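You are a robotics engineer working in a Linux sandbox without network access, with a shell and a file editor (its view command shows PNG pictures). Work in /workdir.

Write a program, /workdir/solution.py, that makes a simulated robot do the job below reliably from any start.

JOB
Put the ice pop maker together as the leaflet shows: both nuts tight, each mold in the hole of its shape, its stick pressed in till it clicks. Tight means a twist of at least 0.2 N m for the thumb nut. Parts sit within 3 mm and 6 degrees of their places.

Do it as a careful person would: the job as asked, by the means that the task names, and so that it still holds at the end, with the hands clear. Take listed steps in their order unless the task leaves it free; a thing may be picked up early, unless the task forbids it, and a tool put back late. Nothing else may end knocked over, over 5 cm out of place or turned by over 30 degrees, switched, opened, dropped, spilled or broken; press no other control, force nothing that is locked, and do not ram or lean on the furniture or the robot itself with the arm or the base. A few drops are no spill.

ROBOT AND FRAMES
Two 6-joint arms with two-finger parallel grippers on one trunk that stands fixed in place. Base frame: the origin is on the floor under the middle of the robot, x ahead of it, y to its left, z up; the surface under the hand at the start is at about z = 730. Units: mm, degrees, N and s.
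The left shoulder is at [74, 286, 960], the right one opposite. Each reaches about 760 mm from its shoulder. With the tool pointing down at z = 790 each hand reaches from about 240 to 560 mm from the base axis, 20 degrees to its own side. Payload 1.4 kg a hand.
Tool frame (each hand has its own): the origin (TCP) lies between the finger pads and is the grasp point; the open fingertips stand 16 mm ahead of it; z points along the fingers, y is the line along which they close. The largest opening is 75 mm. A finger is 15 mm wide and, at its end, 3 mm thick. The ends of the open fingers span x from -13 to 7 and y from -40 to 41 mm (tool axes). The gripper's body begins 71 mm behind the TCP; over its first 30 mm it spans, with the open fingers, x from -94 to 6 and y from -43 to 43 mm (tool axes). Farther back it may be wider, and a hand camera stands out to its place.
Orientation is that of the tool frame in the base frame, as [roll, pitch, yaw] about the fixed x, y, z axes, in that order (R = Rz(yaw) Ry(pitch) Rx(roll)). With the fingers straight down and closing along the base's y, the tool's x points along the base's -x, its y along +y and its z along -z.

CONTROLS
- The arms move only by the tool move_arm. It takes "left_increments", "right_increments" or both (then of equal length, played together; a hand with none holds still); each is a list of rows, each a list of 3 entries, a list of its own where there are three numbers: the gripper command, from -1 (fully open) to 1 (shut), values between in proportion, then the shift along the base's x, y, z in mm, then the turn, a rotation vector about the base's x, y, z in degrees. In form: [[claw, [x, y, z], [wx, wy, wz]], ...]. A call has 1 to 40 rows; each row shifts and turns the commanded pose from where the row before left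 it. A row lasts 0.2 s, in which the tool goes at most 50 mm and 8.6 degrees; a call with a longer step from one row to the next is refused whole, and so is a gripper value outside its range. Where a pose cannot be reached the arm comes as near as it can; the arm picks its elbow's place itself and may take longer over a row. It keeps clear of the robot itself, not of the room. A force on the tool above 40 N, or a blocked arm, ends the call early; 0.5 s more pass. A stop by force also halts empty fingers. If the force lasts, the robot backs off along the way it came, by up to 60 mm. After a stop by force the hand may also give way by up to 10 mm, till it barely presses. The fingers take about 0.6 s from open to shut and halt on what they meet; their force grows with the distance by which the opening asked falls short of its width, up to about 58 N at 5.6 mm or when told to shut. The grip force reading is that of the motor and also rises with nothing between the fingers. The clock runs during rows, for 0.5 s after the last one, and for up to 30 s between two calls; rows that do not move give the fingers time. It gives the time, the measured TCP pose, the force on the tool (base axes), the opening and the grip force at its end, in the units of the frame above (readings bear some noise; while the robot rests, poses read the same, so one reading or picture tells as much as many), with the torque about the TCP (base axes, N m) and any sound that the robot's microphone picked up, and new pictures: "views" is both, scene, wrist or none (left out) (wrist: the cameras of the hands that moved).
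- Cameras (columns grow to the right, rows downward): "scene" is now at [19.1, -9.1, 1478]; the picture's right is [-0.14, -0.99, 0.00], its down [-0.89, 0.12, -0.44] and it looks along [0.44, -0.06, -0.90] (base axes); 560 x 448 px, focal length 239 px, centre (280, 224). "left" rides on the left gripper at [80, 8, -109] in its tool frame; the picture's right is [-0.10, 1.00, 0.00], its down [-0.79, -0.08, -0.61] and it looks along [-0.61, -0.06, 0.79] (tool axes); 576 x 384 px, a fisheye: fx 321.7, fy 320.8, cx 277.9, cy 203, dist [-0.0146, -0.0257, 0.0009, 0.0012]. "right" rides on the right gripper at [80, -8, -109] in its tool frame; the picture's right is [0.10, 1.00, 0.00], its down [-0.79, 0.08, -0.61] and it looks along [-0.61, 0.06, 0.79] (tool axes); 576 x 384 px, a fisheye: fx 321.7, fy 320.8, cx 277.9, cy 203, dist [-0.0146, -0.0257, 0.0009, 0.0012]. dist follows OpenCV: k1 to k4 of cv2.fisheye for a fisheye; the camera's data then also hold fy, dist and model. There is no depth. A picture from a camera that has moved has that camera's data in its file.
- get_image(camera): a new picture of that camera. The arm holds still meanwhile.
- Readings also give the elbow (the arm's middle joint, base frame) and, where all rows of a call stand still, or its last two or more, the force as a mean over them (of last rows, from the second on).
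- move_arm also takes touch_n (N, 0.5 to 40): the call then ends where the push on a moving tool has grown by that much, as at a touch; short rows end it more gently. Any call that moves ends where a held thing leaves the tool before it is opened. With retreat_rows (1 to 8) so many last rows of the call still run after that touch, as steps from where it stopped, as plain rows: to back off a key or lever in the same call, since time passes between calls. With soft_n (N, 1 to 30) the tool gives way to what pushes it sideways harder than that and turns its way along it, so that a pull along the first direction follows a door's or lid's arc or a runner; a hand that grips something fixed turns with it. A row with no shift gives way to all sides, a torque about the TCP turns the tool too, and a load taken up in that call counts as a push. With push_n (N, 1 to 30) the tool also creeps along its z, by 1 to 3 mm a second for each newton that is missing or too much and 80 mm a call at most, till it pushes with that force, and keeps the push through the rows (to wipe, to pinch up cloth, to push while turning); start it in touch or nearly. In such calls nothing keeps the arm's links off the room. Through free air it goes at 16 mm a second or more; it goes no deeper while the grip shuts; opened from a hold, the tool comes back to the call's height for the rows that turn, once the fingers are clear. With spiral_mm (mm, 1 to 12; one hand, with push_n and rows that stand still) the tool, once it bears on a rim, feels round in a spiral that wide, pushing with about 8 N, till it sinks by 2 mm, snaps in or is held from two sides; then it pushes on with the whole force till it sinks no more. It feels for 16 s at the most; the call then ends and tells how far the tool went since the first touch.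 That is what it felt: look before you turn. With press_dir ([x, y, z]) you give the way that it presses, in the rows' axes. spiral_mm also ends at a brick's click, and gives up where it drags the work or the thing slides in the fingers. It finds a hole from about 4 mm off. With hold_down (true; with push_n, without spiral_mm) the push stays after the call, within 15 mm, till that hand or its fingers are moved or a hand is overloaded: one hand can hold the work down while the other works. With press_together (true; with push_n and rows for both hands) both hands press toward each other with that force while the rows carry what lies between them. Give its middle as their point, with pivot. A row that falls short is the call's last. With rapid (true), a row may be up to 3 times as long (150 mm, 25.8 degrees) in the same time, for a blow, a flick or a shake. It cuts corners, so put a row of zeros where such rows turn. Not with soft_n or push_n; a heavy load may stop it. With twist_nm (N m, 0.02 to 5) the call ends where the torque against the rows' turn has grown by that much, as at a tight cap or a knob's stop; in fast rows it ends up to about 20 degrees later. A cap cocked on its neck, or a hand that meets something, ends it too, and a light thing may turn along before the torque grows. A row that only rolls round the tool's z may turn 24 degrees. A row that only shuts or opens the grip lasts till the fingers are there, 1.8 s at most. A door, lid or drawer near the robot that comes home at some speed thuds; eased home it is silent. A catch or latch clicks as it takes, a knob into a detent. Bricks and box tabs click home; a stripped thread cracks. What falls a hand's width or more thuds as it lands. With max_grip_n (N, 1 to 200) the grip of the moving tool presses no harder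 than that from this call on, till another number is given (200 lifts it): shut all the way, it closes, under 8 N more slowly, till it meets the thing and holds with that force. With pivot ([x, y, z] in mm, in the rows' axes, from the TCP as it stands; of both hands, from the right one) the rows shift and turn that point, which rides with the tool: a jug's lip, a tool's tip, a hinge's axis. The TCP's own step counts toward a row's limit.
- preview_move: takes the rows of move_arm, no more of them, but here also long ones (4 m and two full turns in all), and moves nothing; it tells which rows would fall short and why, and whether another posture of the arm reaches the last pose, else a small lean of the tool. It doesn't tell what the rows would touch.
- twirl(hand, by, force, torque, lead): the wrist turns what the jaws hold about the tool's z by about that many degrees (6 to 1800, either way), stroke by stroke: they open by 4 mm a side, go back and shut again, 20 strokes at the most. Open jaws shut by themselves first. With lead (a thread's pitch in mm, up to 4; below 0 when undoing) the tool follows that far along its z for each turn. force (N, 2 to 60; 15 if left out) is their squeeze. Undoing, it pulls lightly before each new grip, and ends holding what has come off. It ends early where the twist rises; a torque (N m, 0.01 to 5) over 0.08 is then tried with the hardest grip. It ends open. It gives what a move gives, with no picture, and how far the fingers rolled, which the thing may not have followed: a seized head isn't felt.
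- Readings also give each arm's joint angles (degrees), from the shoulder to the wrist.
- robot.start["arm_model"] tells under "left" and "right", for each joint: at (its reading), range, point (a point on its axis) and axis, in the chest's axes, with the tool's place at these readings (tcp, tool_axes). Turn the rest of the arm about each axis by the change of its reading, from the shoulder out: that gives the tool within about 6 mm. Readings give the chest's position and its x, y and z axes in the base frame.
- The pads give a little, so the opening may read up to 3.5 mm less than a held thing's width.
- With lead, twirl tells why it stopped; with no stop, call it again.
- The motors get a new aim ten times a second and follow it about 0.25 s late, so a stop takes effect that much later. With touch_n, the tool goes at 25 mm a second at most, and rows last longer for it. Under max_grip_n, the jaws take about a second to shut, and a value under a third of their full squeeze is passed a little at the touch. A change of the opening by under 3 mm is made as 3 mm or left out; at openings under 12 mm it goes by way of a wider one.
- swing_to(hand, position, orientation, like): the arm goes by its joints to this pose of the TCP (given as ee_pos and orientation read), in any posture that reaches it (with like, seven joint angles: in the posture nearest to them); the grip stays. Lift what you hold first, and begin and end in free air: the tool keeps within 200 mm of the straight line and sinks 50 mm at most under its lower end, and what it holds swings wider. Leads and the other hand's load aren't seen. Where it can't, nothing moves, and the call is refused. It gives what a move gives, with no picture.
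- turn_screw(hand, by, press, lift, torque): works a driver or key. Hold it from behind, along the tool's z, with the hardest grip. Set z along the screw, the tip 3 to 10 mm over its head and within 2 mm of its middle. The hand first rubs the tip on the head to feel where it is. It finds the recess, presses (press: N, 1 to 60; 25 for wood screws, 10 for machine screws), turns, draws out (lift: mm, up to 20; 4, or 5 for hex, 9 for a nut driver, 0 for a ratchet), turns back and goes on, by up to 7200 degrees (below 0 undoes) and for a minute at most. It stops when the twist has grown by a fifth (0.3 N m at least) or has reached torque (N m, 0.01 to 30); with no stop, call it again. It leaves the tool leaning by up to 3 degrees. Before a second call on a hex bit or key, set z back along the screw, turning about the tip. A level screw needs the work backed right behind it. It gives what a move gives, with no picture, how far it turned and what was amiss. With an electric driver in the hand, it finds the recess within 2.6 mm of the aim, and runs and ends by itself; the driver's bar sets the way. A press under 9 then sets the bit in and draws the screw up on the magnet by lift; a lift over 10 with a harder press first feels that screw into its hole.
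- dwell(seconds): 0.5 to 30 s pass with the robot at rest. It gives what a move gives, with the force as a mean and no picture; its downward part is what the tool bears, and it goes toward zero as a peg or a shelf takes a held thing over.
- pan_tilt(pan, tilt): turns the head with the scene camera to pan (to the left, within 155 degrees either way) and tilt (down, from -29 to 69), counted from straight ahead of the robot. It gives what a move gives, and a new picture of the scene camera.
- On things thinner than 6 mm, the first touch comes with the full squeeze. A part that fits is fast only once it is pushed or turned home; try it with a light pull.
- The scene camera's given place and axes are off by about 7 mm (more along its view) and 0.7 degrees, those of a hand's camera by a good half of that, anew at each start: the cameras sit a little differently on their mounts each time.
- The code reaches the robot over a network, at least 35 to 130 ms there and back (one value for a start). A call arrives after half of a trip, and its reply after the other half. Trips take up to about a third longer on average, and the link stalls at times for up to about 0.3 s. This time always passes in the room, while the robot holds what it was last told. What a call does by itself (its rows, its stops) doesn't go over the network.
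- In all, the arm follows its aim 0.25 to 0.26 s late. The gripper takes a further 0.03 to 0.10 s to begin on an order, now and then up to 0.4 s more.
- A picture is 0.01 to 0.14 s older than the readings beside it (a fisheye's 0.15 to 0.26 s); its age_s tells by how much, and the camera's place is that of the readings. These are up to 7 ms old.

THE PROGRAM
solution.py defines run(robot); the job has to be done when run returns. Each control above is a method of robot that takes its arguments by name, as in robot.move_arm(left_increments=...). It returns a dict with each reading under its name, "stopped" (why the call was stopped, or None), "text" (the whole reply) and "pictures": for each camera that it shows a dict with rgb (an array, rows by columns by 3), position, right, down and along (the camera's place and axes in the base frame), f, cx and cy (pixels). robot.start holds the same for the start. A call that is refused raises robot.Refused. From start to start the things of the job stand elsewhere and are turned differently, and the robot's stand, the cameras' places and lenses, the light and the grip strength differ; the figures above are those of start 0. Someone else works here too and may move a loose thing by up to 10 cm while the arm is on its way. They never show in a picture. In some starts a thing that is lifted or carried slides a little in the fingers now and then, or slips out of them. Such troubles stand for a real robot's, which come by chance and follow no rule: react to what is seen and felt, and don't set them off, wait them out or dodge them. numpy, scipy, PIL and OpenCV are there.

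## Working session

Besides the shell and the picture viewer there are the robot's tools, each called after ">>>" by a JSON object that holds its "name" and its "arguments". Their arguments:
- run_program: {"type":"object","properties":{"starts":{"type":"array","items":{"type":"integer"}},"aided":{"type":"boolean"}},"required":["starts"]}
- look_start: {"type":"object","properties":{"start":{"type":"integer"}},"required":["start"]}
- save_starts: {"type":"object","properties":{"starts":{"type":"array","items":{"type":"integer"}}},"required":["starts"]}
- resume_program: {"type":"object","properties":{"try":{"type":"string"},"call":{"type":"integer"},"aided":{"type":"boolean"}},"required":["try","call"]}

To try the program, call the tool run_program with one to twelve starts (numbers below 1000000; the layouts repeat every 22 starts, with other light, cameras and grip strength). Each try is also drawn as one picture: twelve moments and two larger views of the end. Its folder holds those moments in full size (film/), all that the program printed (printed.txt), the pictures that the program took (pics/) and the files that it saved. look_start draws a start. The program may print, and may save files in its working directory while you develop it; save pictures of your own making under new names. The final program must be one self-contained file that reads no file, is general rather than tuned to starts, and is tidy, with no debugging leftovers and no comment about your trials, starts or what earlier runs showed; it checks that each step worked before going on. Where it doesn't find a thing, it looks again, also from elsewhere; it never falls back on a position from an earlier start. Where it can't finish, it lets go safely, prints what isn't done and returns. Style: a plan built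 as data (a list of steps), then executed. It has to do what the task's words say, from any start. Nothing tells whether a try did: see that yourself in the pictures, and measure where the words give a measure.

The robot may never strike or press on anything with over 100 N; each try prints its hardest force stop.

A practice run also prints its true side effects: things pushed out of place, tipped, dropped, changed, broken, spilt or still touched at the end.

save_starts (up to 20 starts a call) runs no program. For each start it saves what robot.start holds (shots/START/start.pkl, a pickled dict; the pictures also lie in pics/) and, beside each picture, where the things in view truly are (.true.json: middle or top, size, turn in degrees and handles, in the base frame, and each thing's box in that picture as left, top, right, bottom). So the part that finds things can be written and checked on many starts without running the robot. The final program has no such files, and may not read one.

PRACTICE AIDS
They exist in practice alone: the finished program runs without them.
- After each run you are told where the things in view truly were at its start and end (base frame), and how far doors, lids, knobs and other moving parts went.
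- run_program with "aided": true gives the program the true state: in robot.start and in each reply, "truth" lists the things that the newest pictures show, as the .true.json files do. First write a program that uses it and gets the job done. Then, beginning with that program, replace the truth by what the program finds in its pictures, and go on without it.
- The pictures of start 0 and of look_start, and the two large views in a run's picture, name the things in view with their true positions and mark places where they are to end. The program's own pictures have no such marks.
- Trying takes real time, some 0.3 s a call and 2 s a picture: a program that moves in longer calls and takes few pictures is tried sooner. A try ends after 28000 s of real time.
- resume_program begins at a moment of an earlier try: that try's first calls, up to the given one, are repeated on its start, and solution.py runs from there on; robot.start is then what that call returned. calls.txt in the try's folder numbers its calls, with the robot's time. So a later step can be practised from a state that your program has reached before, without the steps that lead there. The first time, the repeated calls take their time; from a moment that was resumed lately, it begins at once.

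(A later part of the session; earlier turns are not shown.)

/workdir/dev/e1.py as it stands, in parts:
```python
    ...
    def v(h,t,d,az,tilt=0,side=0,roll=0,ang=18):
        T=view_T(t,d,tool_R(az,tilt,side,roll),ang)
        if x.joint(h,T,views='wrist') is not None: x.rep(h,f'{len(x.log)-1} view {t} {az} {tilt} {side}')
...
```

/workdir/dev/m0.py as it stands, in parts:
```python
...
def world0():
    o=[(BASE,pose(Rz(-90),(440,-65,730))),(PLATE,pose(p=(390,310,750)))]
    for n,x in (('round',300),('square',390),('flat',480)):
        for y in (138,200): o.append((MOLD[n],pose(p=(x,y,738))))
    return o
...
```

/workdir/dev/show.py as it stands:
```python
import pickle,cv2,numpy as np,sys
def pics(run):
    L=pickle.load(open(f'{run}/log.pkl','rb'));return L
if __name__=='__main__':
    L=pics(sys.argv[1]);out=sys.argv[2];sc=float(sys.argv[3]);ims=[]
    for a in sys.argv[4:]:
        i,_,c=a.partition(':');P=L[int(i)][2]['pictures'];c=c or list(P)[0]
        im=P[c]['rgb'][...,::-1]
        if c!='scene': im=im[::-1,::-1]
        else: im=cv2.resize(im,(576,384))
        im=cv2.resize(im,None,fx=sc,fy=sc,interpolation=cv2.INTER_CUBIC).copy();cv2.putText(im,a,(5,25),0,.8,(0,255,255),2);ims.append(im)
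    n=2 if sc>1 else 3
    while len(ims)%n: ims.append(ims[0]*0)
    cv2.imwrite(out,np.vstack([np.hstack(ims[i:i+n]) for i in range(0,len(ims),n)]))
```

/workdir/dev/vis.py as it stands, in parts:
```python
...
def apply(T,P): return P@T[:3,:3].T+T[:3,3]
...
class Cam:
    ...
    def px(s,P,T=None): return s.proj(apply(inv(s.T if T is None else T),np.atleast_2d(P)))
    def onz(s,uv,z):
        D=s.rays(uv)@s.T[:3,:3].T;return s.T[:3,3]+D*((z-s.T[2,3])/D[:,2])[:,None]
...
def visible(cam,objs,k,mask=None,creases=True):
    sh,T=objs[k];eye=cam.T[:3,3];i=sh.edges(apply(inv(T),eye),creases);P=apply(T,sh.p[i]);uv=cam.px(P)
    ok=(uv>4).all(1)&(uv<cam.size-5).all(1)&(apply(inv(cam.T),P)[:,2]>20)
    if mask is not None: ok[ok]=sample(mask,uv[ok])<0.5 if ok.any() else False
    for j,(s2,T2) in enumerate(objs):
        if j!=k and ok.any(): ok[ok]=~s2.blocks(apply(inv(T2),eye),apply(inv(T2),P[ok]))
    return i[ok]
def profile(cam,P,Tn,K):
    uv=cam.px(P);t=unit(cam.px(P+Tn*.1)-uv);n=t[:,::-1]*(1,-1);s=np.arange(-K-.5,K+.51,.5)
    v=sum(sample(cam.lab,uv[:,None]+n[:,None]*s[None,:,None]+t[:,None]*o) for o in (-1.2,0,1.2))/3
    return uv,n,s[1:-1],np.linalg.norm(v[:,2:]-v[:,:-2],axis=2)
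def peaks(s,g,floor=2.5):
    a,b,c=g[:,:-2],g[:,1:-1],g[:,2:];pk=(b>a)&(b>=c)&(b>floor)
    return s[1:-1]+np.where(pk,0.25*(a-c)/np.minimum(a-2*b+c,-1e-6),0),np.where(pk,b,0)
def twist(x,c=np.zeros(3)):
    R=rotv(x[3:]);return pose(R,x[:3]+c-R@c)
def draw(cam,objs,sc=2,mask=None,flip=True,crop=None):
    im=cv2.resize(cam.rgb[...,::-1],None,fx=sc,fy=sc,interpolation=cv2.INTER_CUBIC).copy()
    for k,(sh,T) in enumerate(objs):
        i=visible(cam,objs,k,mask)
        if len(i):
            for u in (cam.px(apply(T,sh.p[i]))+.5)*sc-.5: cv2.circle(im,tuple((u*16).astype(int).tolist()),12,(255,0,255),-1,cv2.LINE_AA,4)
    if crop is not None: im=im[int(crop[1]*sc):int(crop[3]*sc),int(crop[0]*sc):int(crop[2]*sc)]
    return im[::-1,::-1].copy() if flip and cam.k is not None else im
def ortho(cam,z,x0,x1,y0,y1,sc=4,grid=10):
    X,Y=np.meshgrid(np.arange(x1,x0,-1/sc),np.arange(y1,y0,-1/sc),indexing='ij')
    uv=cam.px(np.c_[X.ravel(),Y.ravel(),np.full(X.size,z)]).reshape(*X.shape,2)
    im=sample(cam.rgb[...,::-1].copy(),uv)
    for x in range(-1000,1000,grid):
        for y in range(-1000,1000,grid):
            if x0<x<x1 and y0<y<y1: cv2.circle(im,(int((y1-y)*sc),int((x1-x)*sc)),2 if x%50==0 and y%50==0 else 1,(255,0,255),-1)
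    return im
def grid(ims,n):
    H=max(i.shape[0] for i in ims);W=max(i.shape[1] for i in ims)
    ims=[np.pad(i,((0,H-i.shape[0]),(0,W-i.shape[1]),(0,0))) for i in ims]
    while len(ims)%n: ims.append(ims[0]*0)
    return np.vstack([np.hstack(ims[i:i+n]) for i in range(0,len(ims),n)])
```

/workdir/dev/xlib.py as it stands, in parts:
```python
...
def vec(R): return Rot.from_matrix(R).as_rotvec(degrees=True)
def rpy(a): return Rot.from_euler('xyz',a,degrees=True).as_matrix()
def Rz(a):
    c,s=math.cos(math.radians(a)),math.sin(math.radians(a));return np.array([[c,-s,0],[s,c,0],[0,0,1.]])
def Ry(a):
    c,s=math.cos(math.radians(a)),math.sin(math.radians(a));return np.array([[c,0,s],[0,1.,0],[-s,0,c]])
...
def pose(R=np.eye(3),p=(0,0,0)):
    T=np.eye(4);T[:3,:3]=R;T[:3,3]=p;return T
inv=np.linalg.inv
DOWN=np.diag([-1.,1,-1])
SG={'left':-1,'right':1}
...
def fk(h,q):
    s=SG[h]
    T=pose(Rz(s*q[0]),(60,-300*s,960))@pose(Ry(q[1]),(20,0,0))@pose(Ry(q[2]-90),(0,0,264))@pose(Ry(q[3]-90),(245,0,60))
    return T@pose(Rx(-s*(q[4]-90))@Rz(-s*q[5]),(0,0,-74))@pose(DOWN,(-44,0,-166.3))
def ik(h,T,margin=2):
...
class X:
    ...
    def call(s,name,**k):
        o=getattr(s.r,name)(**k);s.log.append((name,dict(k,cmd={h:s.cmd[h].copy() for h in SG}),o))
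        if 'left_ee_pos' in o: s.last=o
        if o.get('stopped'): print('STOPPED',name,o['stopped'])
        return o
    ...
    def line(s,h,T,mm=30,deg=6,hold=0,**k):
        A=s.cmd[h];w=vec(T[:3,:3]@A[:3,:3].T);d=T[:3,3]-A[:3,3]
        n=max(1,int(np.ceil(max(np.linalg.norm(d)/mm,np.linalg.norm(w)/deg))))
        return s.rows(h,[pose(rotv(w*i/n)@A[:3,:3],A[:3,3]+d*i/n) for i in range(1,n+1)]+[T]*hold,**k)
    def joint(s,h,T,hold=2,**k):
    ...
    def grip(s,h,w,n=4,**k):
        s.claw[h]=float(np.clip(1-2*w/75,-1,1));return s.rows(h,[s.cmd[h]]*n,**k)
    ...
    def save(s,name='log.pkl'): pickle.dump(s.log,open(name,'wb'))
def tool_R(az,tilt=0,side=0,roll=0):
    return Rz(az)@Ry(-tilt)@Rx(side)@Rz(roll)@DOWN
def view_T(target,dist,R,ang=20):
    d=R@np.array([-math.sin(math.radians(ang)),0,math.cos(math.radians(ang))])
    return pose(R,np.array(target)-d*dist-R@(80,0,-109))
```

View /workdir/v/a.png

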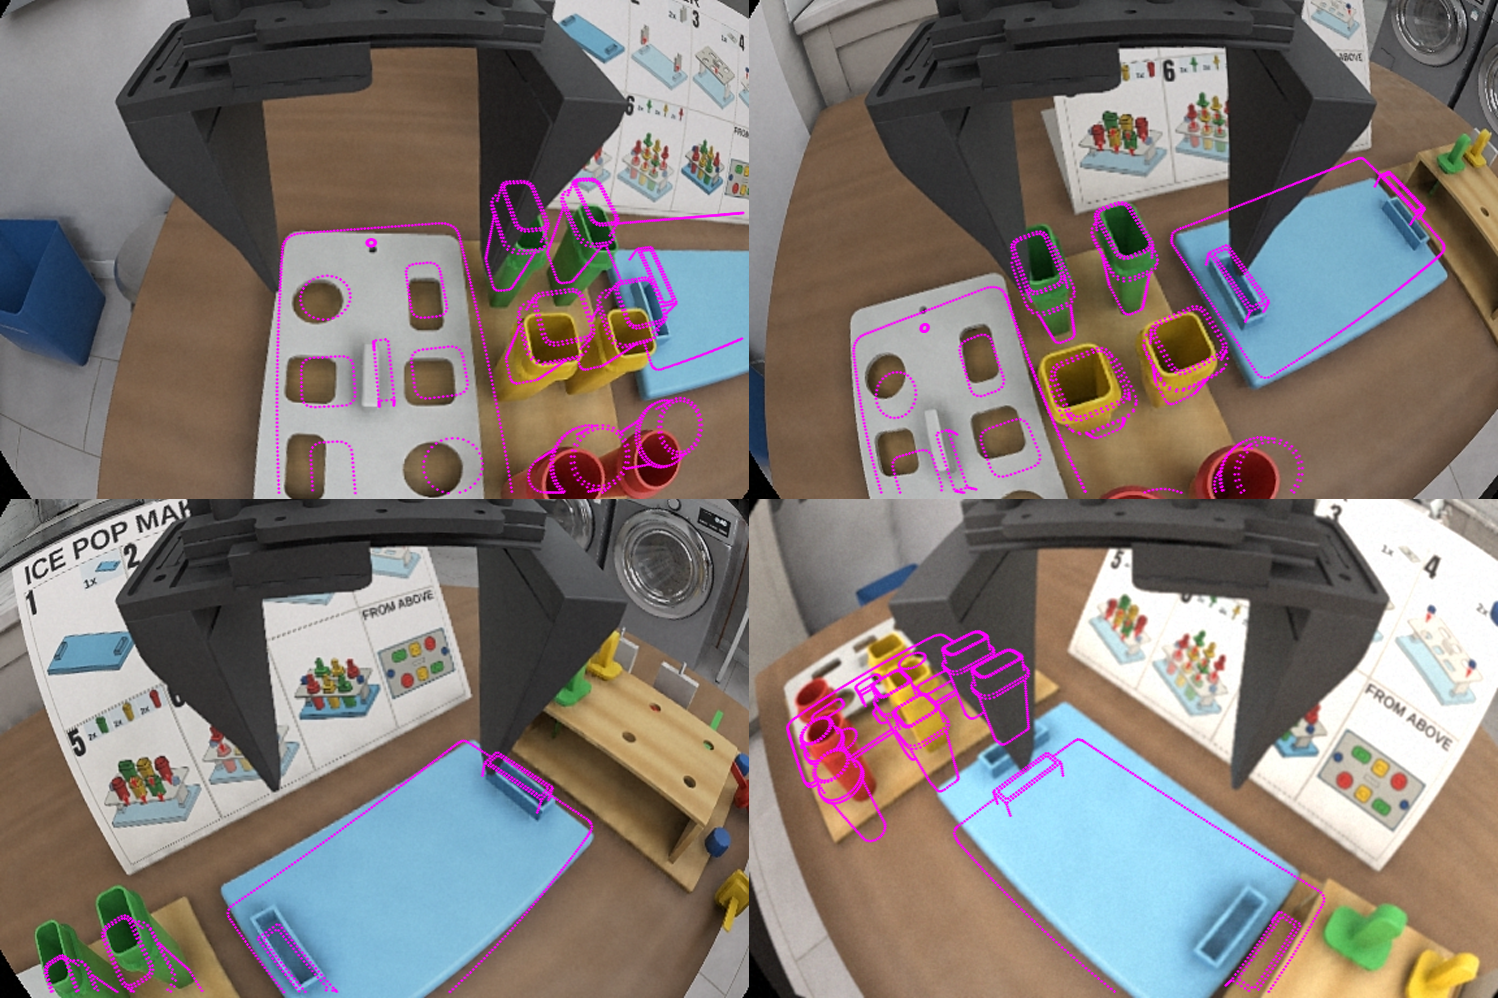

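```bash
cd /workdir; cat >> dev/vis.py <<'E'
def gripmask(L,h):
    ims=[o['pictures'][h]['rgb'].max(2) for n,k,o in L if h in o.get('pictures',{}) and o.get(h+'_gripper_width',75)>74]
    m=np.percentile(ims,85,axis=0);m=m<np.percentile(m[370:,200:380],90)*1.25+8
    return cv2.dilate(m.astype(np.uint8),np.ones((7,7))).astype(np.float32)
def cloud(cam,objs,mask,use=None):
    P=[];Tn=[];W=[];I=[]
    for k,(sh,T) in enumerate(objs):
        if use is not None and k not in use: continue
        i=visible(cam,objs,k,mask);P.append(apply(T,sh.p[i]));Tn.append(sh.t[i]@T[:3,:3].T);W.append(sh.w[i]);I.append(np.c_[np.full(len(i),k),sh.part[i]])
    return np.vstack(P),np.vstack(Tn),np.concatenate(W),np.vstack(I)
def fitcam(cam,objs,mask,Ks=(30,20,12,8,5,3,3),use=None,sub=1):
    P=None
    for K in Ks:
        if P is None or K<=5: P,Tn,W,I=[a[::sub] for a in cloud(cam,objs,mask,use)]
        if len(P)<20: return 0,9
        uv,n,s,g=profile(cam,P,Tn,K+1);ps,pg=peaks(s,g);pg=np.minimum(pg,15)**2
        c=P.mean(0);J=np.stack([((cam.px(P,twist(e*.01,c)@cam.T)-uv)*n).sum(1)/.01 for e in np.eye(6)],1);x=np.zeros(6)
        for sg in np.array([.6,.5,.4,.3,.25,.2])*K:
            d=ps-(J@x)[:,None];w=pg*np.exp(-.5*(d/sg)**2);sw=w.sum(1)+1e-9;t=(w*ps).sum(1)/sw;w=W*sw/(sw+10)
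            x=np.linalg.solve(J.T@(J*w[:,None])+np.diag([1/30**2]*3+[1/10**2]*3)*K*K,J.T@(w*t))
        cam.T=twist(x,c)@cam.T
    r=t-J@x
    return (w*np.exp(-.5*(r/.7)**2)).sum()/W.sum(),np.sqrt((w*r*r).sum()/w.sum())
def findcam(cam,objs,mask,use=None,n=14):
    T0=cam.T.copy();best=(-1,);rng=np.random.default_rng(0);tcp=apply(T0,np.array([0,30,140.]))
    for i in range(n):
        cam.T=twist(np.r_[rng.normal(0,3,3),rng.normal(0,3,3)]*(i>0),tcp)@T0
        sc,_=fitcam(cam,objs,mask,(24,16,10,6,3),use,3)
        if sc>best[0]: best=(sc,cam.T.copy())
    cam.T=best[1];return fitcam(cam,objs,mask,(4,3,3),use)
E
cat > dev/t4.py <<'E'
from m0 import *
L=pickle.load(open('runs/004_start0/log.pkl','rb'));M={h:gripmask(L,h) for h in SG};out={};ims=[]
for i in (0,4,5,6,7,8,9,10,11,12,13,14,19,23,27,28):
    o=L[i][2];h='left' if i<18 else 'right';cam=Cam(o['pictures'][h]);T0=cam.T.copy();sc=findcam(cam,world0(),M[h]);out[i]=cam.T
    Tt=pose(rpy(o[h+'_orientation']),o[h+'_ee_pos']);Tr=cam.T@inv(T0)@Tt
    print(i,h,np.array(sc),'q',np.delete(o[h+'_joint angles'],2),'dp',Tr[:3,3]-Tt[:3,3],'dR tool',vec(Tt[:3,:3].T@Tr[:3,:3]),'dq',ik(h,Tr,-20)-ik(h,Tt,-20))
    if i in(4,8,11,13): ims.append(draw(cam,world0(),1.4,M[h]))
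pickle.dump(out,open('dev/cams4.pkl','wb'));cv2.imwrite('v/a.png',grid(ims,2))
E
time python3 dev/t4.py
```

```text
0 left [0.54 0.65] q [44.4 17.8 89.1 72.9 89.6 44.3] dp [-1.28 -0.9   0.73] dR tool [ 0.96  1.25 -4.88] dq [-0.91 -0.5   0.74 -0.05 -1.57  3.96]
4 left [0.56 0.58] q [-1.3 20.3 91.3 68.5 89.9 -1.1] dp [-0.07 -3.14  4.25] dR tool [ 2.4  -0.49 -5.04] dq [-1.22 -0.66 -0.11  0.27 -2.39  3.83]
5 left [0.46 0.64] q [ -1.6  10.3 120.2  34.9  89.7  -1.5] dp [-1.34 -4.45  3.93] dR tool [ 2.04  0.24 -4.93] dq [-0.98 -0.48 -0.38  1.1  -2.28  3.98]
6 left [0.59 0.58] q [21.2 28.1 78.7 72.9 90.   1.1] dp [-2.9  -1.14  2.44] dR tool [ 2.16  0.02 -4.91] dq [-1.15 -0.71  0.55  0.09 -2.16  3.77]
7 left [0.49 0.65] q [ 27.6   5.9 117.2  47.1  91.1   7.3] dp [-3.83 -0.34  0.97] dR tool [ 1.83  0.27 -4.79] dq [-1.35 -0.87  0.81  0.04 -2.08  3.46]
8 left [0.55 0.6 ] q [21.5 22.1 97.  50.6 90.4  1.4] dp [-4.02 -0.98  1.95] dR tool [ 1.95  0.34 -4.63] dq [-1.05 -0.64  0.49  0.4  -2.15  3.59]
9 left [0.62 0.56] q [17.2 27.  88.5 44.6 89.5 -2.5] dp [-3.38 -0.56  1.91] dR tool [ 2.04  0.59 -4.58] dq [-1.1  -0.17 -0.24  1.05 -2.4   3.52]
10 left [0.52 0.61] q [ -3.8 -27.5 159.5   8.5  87.8  -3. ] dp [-2.56 -6.21  1.25] dR tool [ 1.83 -0.1  -4.53] dq [-0.96 -1.12  0.29  0.81 -2.44  3.79]
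11 left [0.48 0.66] q [ 31.  -38.4 159.6  19.4  98.9  10.8] dp [-3.43 -1.31 -1.09] dR tool [ 1.77  0.82 -4.35] dq [-2.4  -0.72  0.28  0.64 -3.42  2.53]
12 left [0.64 0.54] q [42.3 51.9 37.3 80.9 92.7  5. ] dp [-0.29  3.06 -0.89] dR tool [ 1.85  1.18 -4.9 ] dq [-1.37  0.57 -0.83  1.18 -2.2   3.57]
13 left [0.52 0.64] q [30.8 49.9 68.6 52.  92.2  3. ] dp [-2.97  2.7   0.06] dR tool [ 1.72  0.58 -4.69] dq [-1.15 -0.62  1.11 -0.09 -1.95  3.57]
14 left [0.54 0.63] q [ 29.   25.1 117.9   2.9  85.9  -6.9] dp [-6.09  2.78  0.1 ] dR tool [ 1.54  0.56 -4.34] dq [-1.11 -0.71  0.82  0.68 -2.1   3.35]
19 right [0.64 0.55] q [-8.3 17.9 81.  81.3 89.8 -8.3] dp [-1.45  0.29  0.61] dR tool [ 1.29  4.63 -2.11] dq [ 1.18  3.85 -4.36  4.91  1.93 -0.88]
23 right [0.73 0.42] q [-3.1 18.9 97.1 44.3 88.5 -3.1] dp [-0.53 -0.84 -6.26] dR tool [ 1.5   5.86 -2.28] dq [ 0.95  5.28 -6.53  6.99  2.16 -1.41]
27 right [0.56 0.6 ] q [15.9 32.7 93.  44.4 95.1 -3.3] dp [  0.54 -13.02  -1.87] dR tool [ 1.61  5.18 -2.57] dq [-0.73  4.13 -5.82  6.66  1.94 -2.77]
28 right [0.48 0.65] q [31.4 27.7 78.2 64.8 90.1 -3.4] dp [ 1.38 -7.   -7.7 ] dR tool [ 2.35  4.15 -2.33] dq [ 0.38  3.56 -3.35  3.75  2.7  -1.85]
real	0m13.790s
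user	0m13.883s
sys	0m0.079s
```

View /workdir/v/a.png

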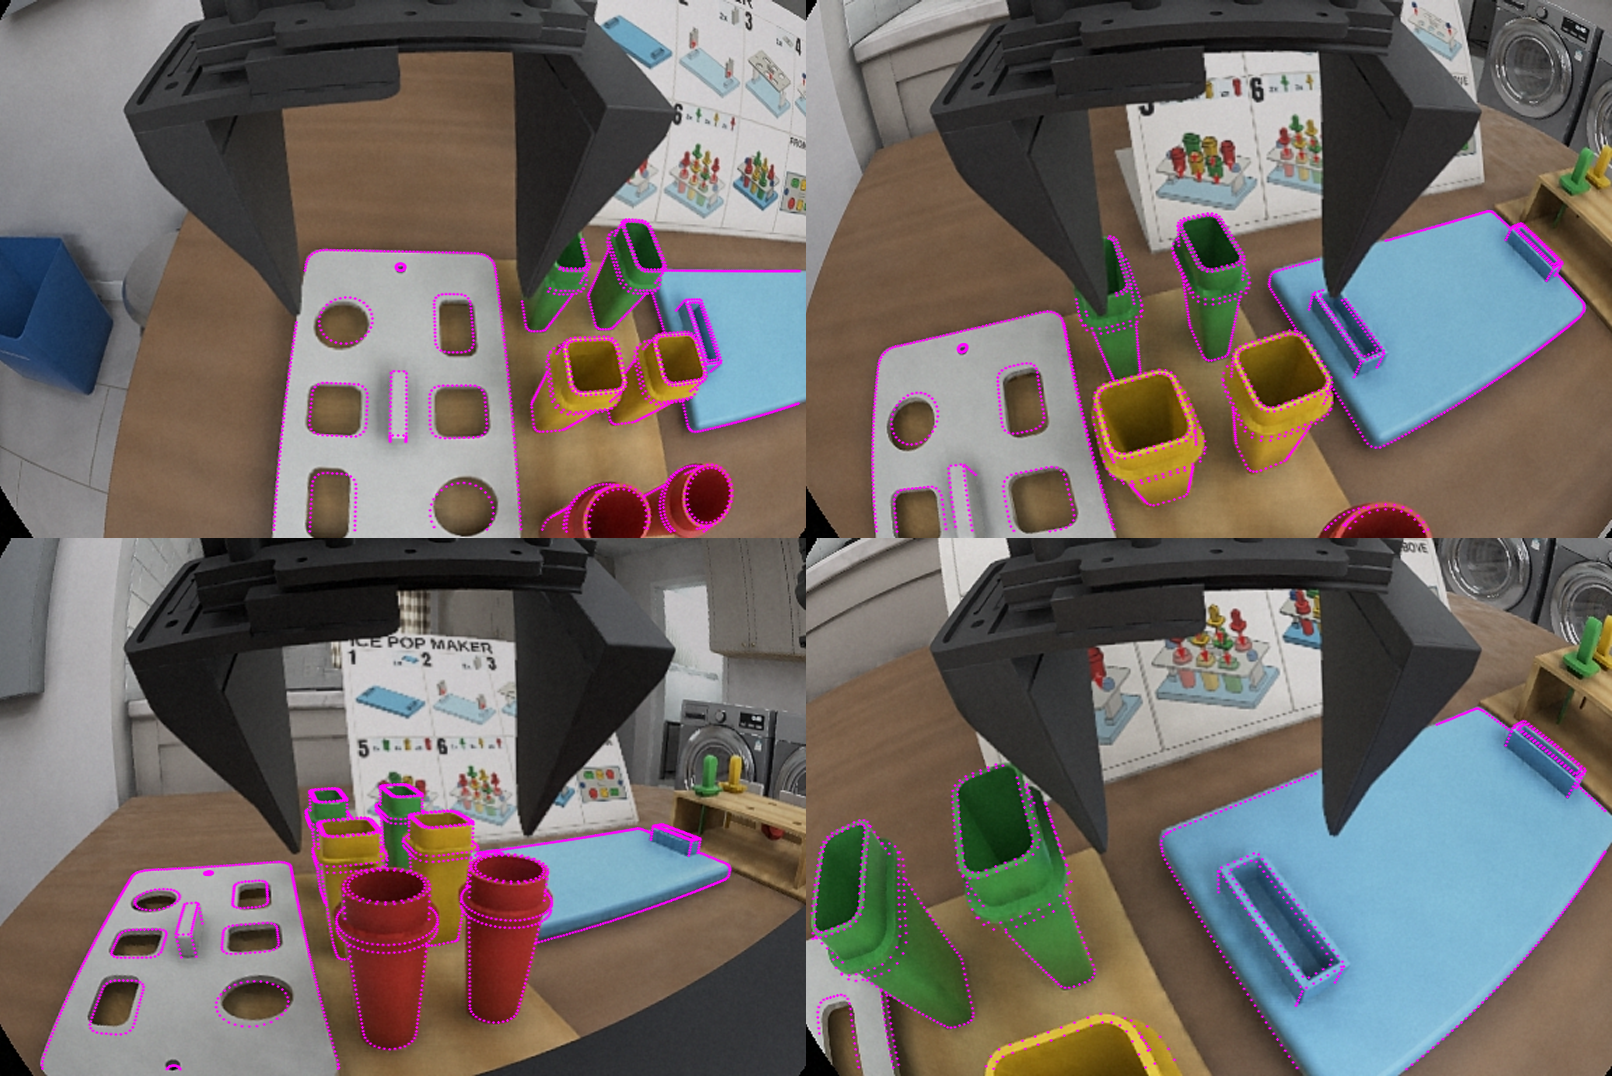

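```bash
cd /workdir
cat > dev/e2.py <<'E'
def run(robot):
    x=X(robot);rng=np.random.default_rng(1)
    tr=robot.start['truth'];pl=[t for t in tr if t['name']=='mold plate'][0]['centre'];off=np.array([pl[0]-390,pl[1]-310,0])
    PARK={'left':pose(tool_R(20),(330,400,1000)),'right':pose(tool_R(-30),(300,-520,1000))}
    def safe(h,T,zmin):
        q0=ik(h,x.cmd[h],-5);q1=ik(h,T,4)
        if q1 is None or q1[1]<-22: return False
        for s in np.linspace(0.1,1,10):
            A=fk(h,q0+(q1-q0)*s);P=np.array([[0,40,16,1],[0,-40,16,1],[95,0,-90,1],[-94,43,-71,1],[-94,-43,-71,1]])@A.T
            if P[:,2].min()<zmin or (P[:,0].max()>545+off[0] and abs(P[0,1]+65-off[1])<260) : return False
        return True
    for h in SG: x.joint(h,PARK[h])
    x.call('get_image',camera='scene')
    TG={'left':[(390,310,755),(300,170,820),(390,170,820),(480,170,820),(440,55,750),(440,-65,750),(440,-185,750)],
        'right':[(440,-185,750),(440,-65,750),(440,55,750),(250,-400,750),(220,-270,750),(390,-440,800),(465,-320,830),(480,-450,800),(300,-440,760)]}
    for h in SG:
        n=0
        for _ in range(20000):
            if n>=27: break
            t=np.array(TG[h][n%len(TG[h])])+off
            az=np.degrees(np.arctan2(t[1]+300*SG[h],t[0]-60))
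            T=view_T(t,rng.uniform(150,280),tool_R(az,rng.uniform(-15,50),rng.uniform(-35,35),rng.uniform(-100,100)),rng.uniform(8,30))
            if _%400==399: n+=1
            if safe(h,T,868):
                x.joint(h,T,views='wrist');n+=1
        x.line(h,pose(x.cmd[h][:3,:3],x.cmd[h][:3,3]+(0,0,30)));x.joint(h,PARK[h])
    print('gripper views from',len(x.log))
    for a,b in (('left','right'),):
        s=SG[a]
        x.joint(a,view_T((340,-40,960),270,Rz(-65)@Ry(-55)@DOWN,15))
        for w in (75,20):
            x.grip(b,w)
            for yaw,tilt in ((-60,0),(0,0),(45,0),(90,0),(135,0),(90,50),(20,40)):
                if x.joint(b,pose(Rz(yaw)@Ry(-tilt)@DOWN,(340,-50,910))) is not None: x.call('get_image',camera=a)
    x.joint('right',PARK['right']);x.joint('left',pose(tool_R(-30,10),(380+off[0],30+off[1],930)))
    print('openings from',len(x.log))
    for w in (75,60,45,30,15,0): x.grip('left',w,5,views='wrist')
    x.save()
E
cat dev/xlib.py dev/e2.py > solution.py
```

```text
(no output)
```

>>> {"name": "run_program", "arguments": {"starts": [0,8,21], "aided": true}}

```text
start 0: the program ran to its end; ended at 252 s after 95 calls; force stops 0; side effects: none; picture: runs/005_start0/film.png
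truly, at the start (base frame, mm): freezer base middle [440.0, -65.0, 747.0], turned -90.0 degrees; end stand middle [390.0, -450.0, 782.0], turned -90.0 degrees; end stand middle [485.0, -450.0, 782.0], turned -90.0 degrees; mold plate middle [390.0, 310.0, 761.0], turned 0.0 degrees; round mold middle [300.0, 200.0, 782.0], turned 0.0 degrees; round mold middle [300.0, 138.0, 782.0], turned 0.0 degrees; square mold middle [390.0, 200.0, 782.0], turned 0.0 degrees; square mold middle [390.0, 138.0, 782.0], turned 0.0 degrees; flat mold middle [480.0, 200.0, 782.0], turned 0.0 degrees; flat mold middle [480.0, 138.0, 782.0], turned 0.0 degrees; thumb nut middle [253.0, -460.0, 747.0], turned -173.0 degrees; thumb nut middle [247.0, -303.0, 747.0], turned -158.0 degrees; round pop stick middle [397.0, -408.0, 762.0], turned -39.0 degrees; round pop stick middle [243.0, -398.0, 761.0], turned -180.0 degrees; square pop stick middle [465.0, -355.0, 800.0], turned -90.0 degrees; square pop stick middle [200.0, -249.0, 753.0], turned 176.0 degrees
truly, at the end (base frame, mm): freezer base middle [440.0, -65.0, 747.0], turned -90.0 degrees; end stand middle [390.0, -450.0, 782.0], turned -90.0 degrees; end stand middle [485.0, -450.0, 782.0], turned -90.0 degrees; mold plate middle [390.0, 310.0, 761.0], turned 0.0 degrees; round mold middle [300.0, 200.0, 782.0], turned 0.0 degrees; round mold middle [300.0, 138.0, 782.0], turned 0.0 degrees; square mold middle [390.0, 200.0, 782.0], turned 0.0 degrees; square mold middle [390.0, 138.0, 782.0], turned 0.0 degrees; flat mold middle [480.0, 200.0, 782.0], turned 0.0 degrees; flat mold middle [480.0, 138.0, 782.0], turned 0.0 degrees; thumb nut middle [253.0, -460.0, 747.0], turned -173.0 degrees; thumb nut middle [247.0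, -303.0, 747.0], turned -158.0 degrees; round pop stick middle [397.0, -408.0, 762.0], turned -39.0 degrees; round pop stick middle [243.0, -398.0, 761.0], turned -180.0 degrees; square pop stick middle [465.0, -355.0, 800.0], turned -90.0 degrees; square pop stick middle [200.0, -249.0, 753.0], turned 176.0 degrees
gripper views from 57
openings from 90

start 8: the program crashed; ended at 88 s after 28 calls; force stops 0; side effects: none; picture: runs/005_start8/film.png
truly, at the start (base frame, mm): freezer base middle [490.0, 35.0, 747.0], turned -90.0 degrees; end stand middle [440.0, -350.0, 782.0], turned -90.0 degrees; end stand middle [535.0, -350.0, 782.0], turned -90.0 degrees; mold plate middle [440.0, 410.0, 761.0], turned 0.0 degrees; round mold middle [350.0, 300.0, 782.0], turned 0.0 degrees; round mold middle [350.0, 238.0, 782.0], turned 0.0 degrees; square mold middle [440.0, 300.0, 782.0], turned 0.0 degrees; square mold middle [421.0, 220.0, 782.0], turned -73.0 degrees; flat mold middle [530.0, 300.0, 782.0], turned 0.0 degrees; flat mold middle [530.0, 238.0, 782.0], turned 0.0 degrees; thumb nut middle [353.0, -359.0, 747.0], turned -146.0 degrees; thumb nut middle [436.0, -310.0, 747.0], turned 97.0 degrees; round pop stick middle [440.0, -180.0, 800.0], turned -90.0 degrees; round pop stick middle [365.0, -255.0, 800.0], turned -90.0 degrees; square pop stick middle [281.0, -170.0, 752.0], turned 132.0 degrees; flat pop stick middle [272.0, -248.0, 750.0], turned 17.0 degrees
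truly, at the end (base frame, mm): freezer base middle [490.0, 35.0, 747.0], turned -90.0 degrees; end stand middle [440.0, -350.0, 782.0], turned -90.0 degrees; end stand middle [535.0, -350.0, 782.0], turned -90.0 degrees; mold plate middle [440.0, 410.0, 761.0], turned 0.0 degrees; round mold middle [350.0, 300.0, 782.0], turned 0.0 degrees; round mold middle [350.0, 238.0, 782.0], turned 0.0 degrees; square mold middle [440.0, 300.0, 782.0], turned 0.0 degrees; square mold middle [421.0, 220.0, 782.0], turned -73.0 degrees; flat mold middle [530.0, 300.0, 782.0], turned 0.0 degrees; flat mold middle [530.0, 238.0, 782.0], turned 0.0 degrees; thumb nut middle [353.0, -359.0, 747.0], turned -146.0 degrees; thumb nut middle [436.0, -310.0, 747.0], turned 97.0 degrees; round pop stick middle [440.0, -180.0, 800.0], turned -90.0 degrees; round pop stick middle [365.0, -255.0, 800.0], turned -90.0 degrees; square pop stick middle [527.0, -300.0, 760.0], turned 138.0 degrees; square pop stick middle [281.0, -170.0, 752.0], turned 132.0 degrees
Traceback (most recent call last):
  File "solution.py", line 109, in run
    x.line(h,pose(x.cmd[h][:3,:3],x.cmd[h][:3,3]+(0,0,30)));x.joint(h,PARK[h])
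                                                            ~~~~~~~^^^^^^^^^^^
  File "solution.py", line 69, in joint
    Ts=[fk(h,q0+(q1-q0)*i/n) for i in range(n+1)]
                 ~~^~~
TypeError: unsupported operand type(s) for -: 'float' and 'NoneType'

start 21: the program ran to its end; ended at 254 s after 95 calls; force stops 0; side effects: none; picture: runs/005_start21/film.png
truly, at the start (base frame, mm): freezer base middle [440.0, -115.0, 747.0], turned -90.0 degrees; end stand middle [379.0, -502.0, 782.0], turned -91.0 degrees; end stand middle [474.0, -504.0, 782.0], turned -91.0 degrees; mold plate middle [390.0, 260.0, 761.0], turned 0.0 degrees; round mold middle [300.0, 150.0, 782.0], turned 0.0 degrees; round mold middle [328.0, 68.0, 782.0], turned -13.0 degrees; square mold middle [390.0, 150.0, 782.0], turned 0.0 degrees; square mold middle [390.0, 88.0, 782.0], turned 0.0 degrees; flat mold middle [480.0, 150.0, 782.0], turned 0.0 degrees; flat mold middle [480.0, 88.0, 782.0], turned 0.0 degrees; thumb nut middle [222.0, -304.0, 743.0], turned -99.0 degrees; thumb nut middle [276.0, -500.0, 747.0], turned 83.0 degrees; round pop stick middle [381.0, -332.0, 800.0], turned -91.0 degrees; round pop stick middle [244.0, -427.0, 762.0], turned 145.0 degrees; square pop stick middle [455.0, -409.0, 800.0], turned -91.0 degrees; square pop stick middle [306.0, -331.0, 800.0], turned -91.0 degrees
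truly, at the end (base frame, mm): freezer base middle [440.0, -115.0, 747.0], turned -90.0 degrees; end stand middle [379.0, -502.0, 782.0], turned -91.0 degrees; end stand middle [474.0, -504.0, 782.0], turned -91.0 degrees; mold plate middle [390.0, 260.0, 761.0], turned 0.0 degrees; round mold middle [300.0, 150.0, 782.0], turned 0.0 degrees; round mold middle [328.0, 68.0, 782.0], turned -13.0 degrees; square mold middle [390.0, 150.0, 782.0], turned 0.0 degrees; square mold middle [390.0, 88.0, 782.0], turned 0.0 degrees; flat mold middle [480.0, 150.0, 782.0], turned 0.0 degrees; flat mold middle [480.0, 88.0, 782.0], turned 0.0 degrees; thumb nut middle [222.0, -304.0, 743.0], turned -99.0 degrees; thumb nut middle [276.0, -500.0, 747.0], turned 83.0 degrees; round pop stick middle [381.0, -332.0, 800.0], turned -91.0 degrees; round pop stick middle [244.0, -427.0, 762.0], turned 145.0 degrees; square pop stick middle [455.0, -409.0, 800.0], turned -91.0 degrees; square pop stick middle [306.0, -331.0, 800.0], turned -91.0 degrees
gripper views from 57
openings from 90
```

```bash
cd /workdir; ls runs; cat runs/*/printed.txt | tail -12 | cut -c1-200
```

```text
002_start1
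004_start0
005_start0
005_start21
005_start8
Traceback (most recent call last):
  File "solution.py", line 109, in run
    x.line(h,pose(x.cmd[h][:3,:3],x.cmd[h][:3,3]+(0,0,30)));x.joint(h,PARK[h])
                                                            ~~~~~~~^^^^^^^^^^^
  File "solution.py", line 69, in joint
    Ts=[fk(h,q0+(q1-q0)*i/n) for i in range(n+1)]
                 ~~^~~
TypeError: unsupported operand type(s) for -: 'float' and 'NoneType'
```

```bash
cd /workdir; cat > dev/t5.py <<'E'
from m0 import *
from scipy.optimize import least_squares
def reading(o,h): return ik(h,pose(rpy(o[h+'_orientation']),o[h+'_ee_pos']),-20)
L=pickle.load(open('runs/005_start0/log.pkl','rb'));M={h:gripmask(L[:57],h) for h in SG};out={}
D0={'left':[-1.1,-.6,.4,.5,-2.2,3.6],'right':[1,4.2,-5,5.2,2,-1.2]}
for h in SG:
    data=[]
    for i,(n,k,o) in enumerate(L[:57]):
        if h not in o.get('pictures',{}): continue
        cam=Cam(o['pictures'][h]);q=reading(o,h);mount=inv(fk(h,q))@cam.T;cam.T=fk(h,q+D0[h])@mount
        if len(cloud(cam,world0(),M[h])[0])<250: data.append((i,q,mount,None));continue
        sc=findcam(cam,world0(),M[h],n=3);data.append((i,q,mount,cam.T if sc[0]>.45 else None))
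    mount=data[0][2]
    f=lambda x,q: fk(h,q+x[:6])@twist(x[6:])@mount
    def res(x): return np.concatenate([np.r_[apply(f(x,q),np.array([0,0,200.]))-apply(T,np.array([0,0,200.])),vec(f(x,q)[:3,:3]@T[:3,:3].T)*3] for i,q,m,T in data if T is not None]+[x[6:]/[4,4,4,.4,.4,.4]])
    x=least_squares(res,np.r_[D0[h],np.zeros(6)],loss='soft_l1').x;r=res(x)[:-6].reshape(-1,6);print(h,x,len(r),np.sqrt((r**2).mean(0)),np.median(abs(r),0))
    for i,q,m,T in data: out[i]=(h,f(x,q) if T is None else T,T is not None)
pickle.dump(out,open('dev/cams5.pkl','wb'))
print([(i,v[2]) for i,v in out.items() if v[0]=='right'])
E
time python3 dev/t5.py; python3 dev/show.py runs/005_start0 v/a.png 0.9 $(python3 -c "
import pickle
print(*[i for i,v in pickle.load(open('dev/cams5.pkl','rb')).items() if v[0]=='right'][4:19])")
```

```text
left [-1.37  0.04  0.24  0.13 -2.02  3.45  1.35 -2.11 -2.74  0.18 -0.01  0.01] 24 [1.68 1.4  1.51 1.33 1.42 0.66] [1.03 1.34 1.24 0.72 0.66 0.34]
right [ 0.24  2.85 -1.81  3.46  2.01 -1.83 -5.76 -1.91 -3.7   0.01  0.36  0.01] 15 [ 4.65  6.8  13.73  5.28  6.03  2.26] [1.19 4.34 2.45 0.65 1.12 0.23]
[(0, True), (29, True), (30, True), (31, True), (32, False), (33, True), (34, False), (35, False), (36, True), (37, False), (38, False), (39, True), (40, False), (41, True), (42, True), (43, True), (44, False), (45, True), (46, True), (47, True), (48, True), (49, False), (50, False), (51, True), (52, False), (53, False), (54, False)]
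real	0m9.050s
user	0m8.987s
sys	0m0.199s
```

View /workdir/v/a.png

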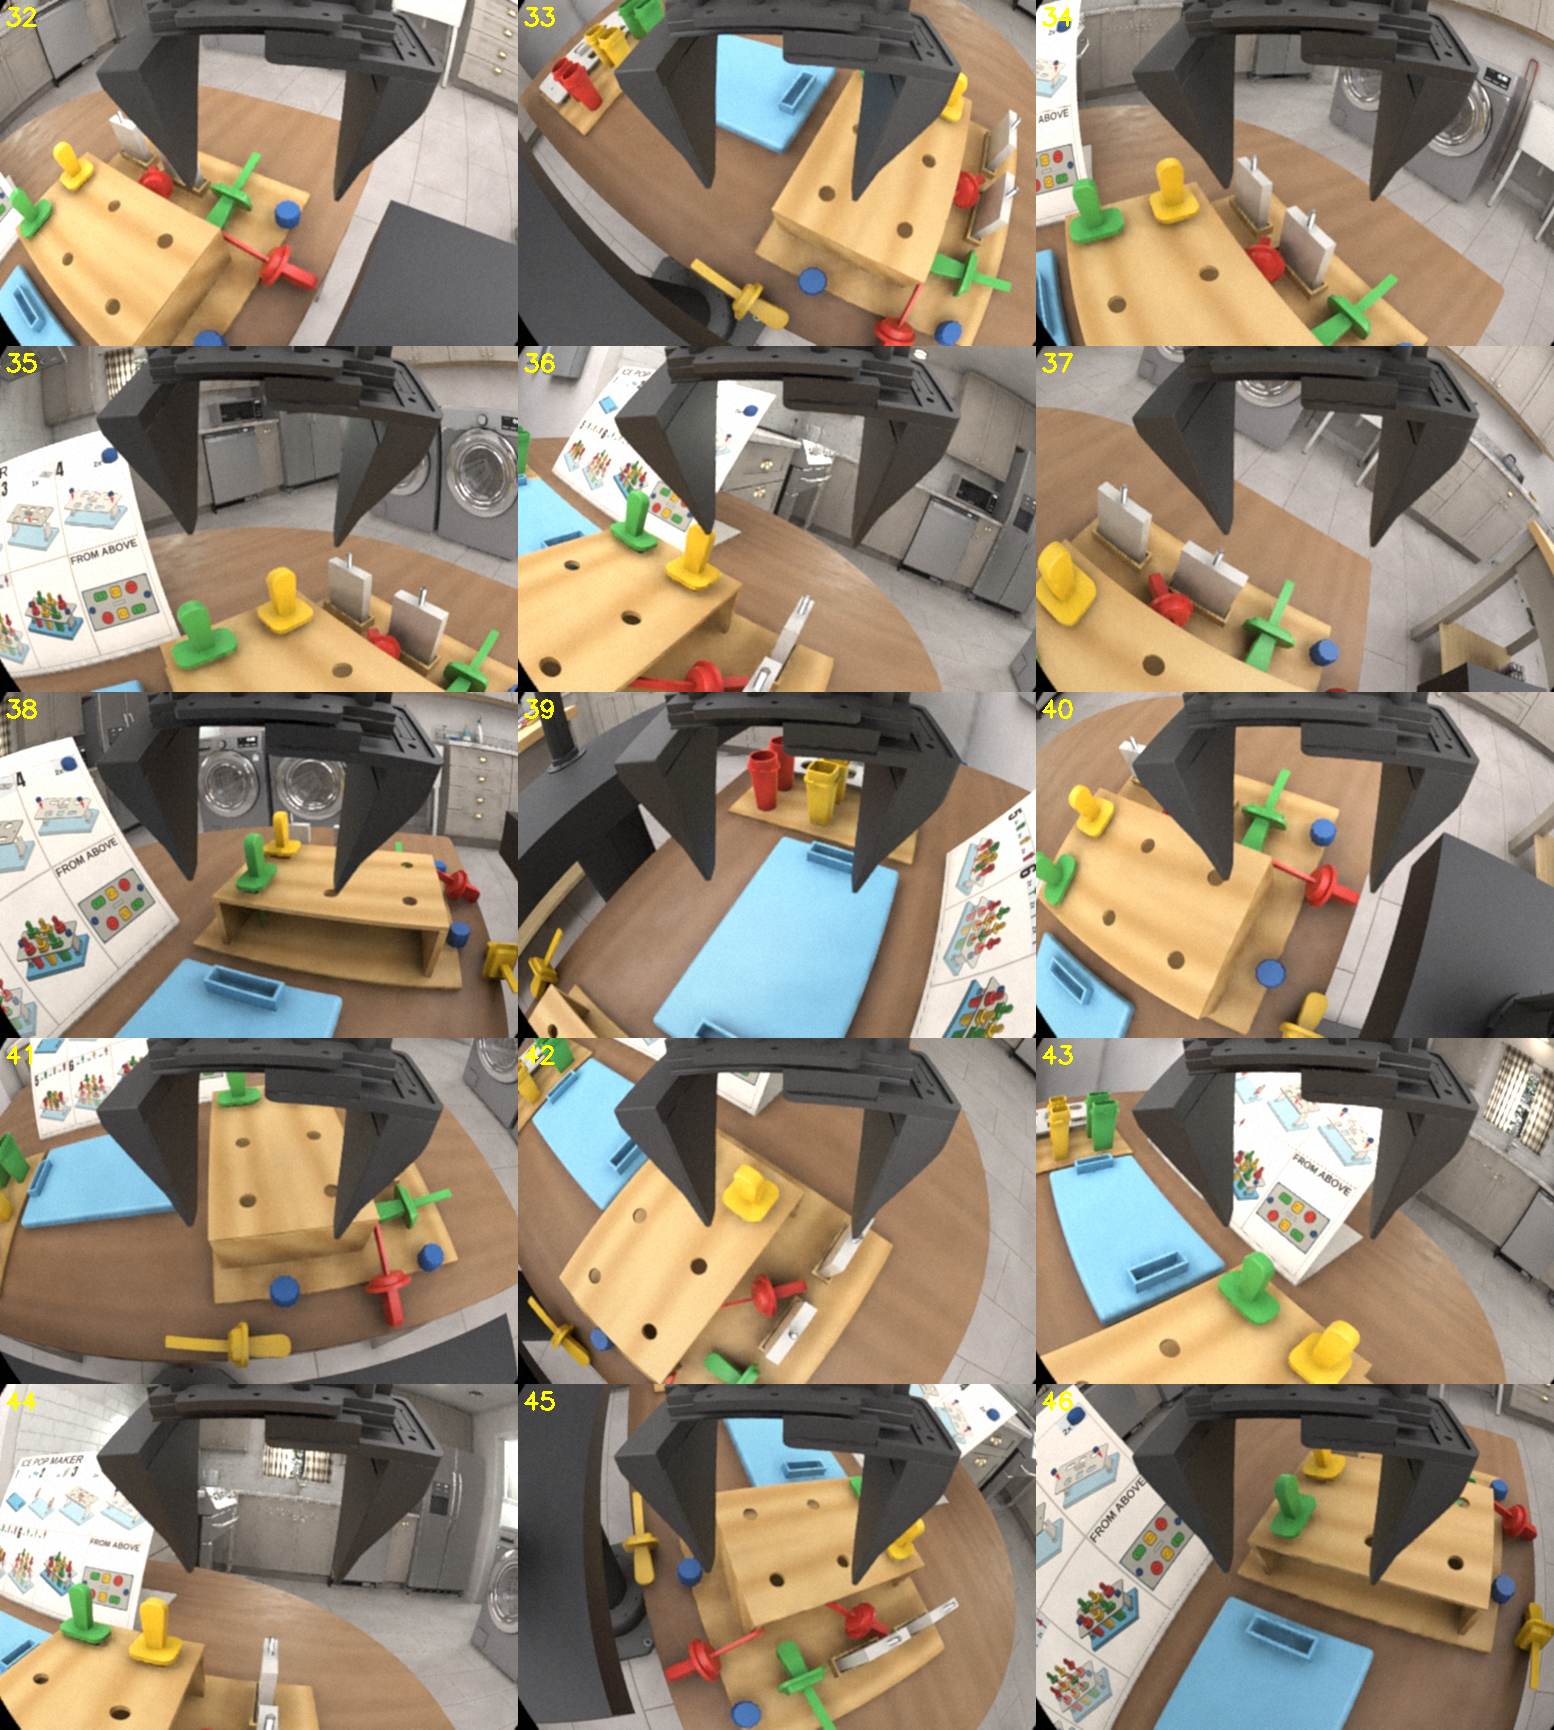

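```bash
cd /workdir; cat > dev/t6.py <<'E'
from m0 import *
L=pickle.load(open('runs/004_start0/log.pkl','rb'));C=pickle.load(open('dev/cams4.pkl','rb'))
cam=Cam(L[19][2]['pictures']['right']);cam.T=C[19]
# pixel coordinates read in the 1.4x rotated montage
def uv(x,y): return np.array([[575.5-(x+.5)/1.4,383.5-(y+.5)/1.4]])
for z in (800,806,812): print(z,[cam.onz(uv(*p),z)[0,:2] for p in ((323,359),(424,374),(301,457),(409,476))])
a=ortho(cam,806,250,530,-500,-220,2.2);b=ortho(cam,738,250,530,-500,-220,2.2)
c6=Cam(L[6][2]['pictures']['left']);c6.T=C[6];c=ortho(c6,738,250,560,80,400,2)
cv2.imwrite('v/a.png',grid([a,b,c],3))
L5=pickle.load(open('runs/005_start0/log.pkl','rb'));C5=pickle.load(open('dev/cams5.pkl','rb'))
E
python3 dev/t6.py
```

```text
800 [array([ 389.08, -280.35]), array([ 389.05, -354.48]), array([ 314.5 , -279.82]), array([ 314.56, -354.23])]
806 [array([ 387.2, -281.9]), array([ 387.17, -354.58]), array([ 314.07, -281.37]), array([ 314.13, -354.33])]
812 [array([ 385.32, -283.44]), array([ 385.29, -354.68]), array([ 313.64, -282.92]), array([ 313.7 , -354.44])]
```

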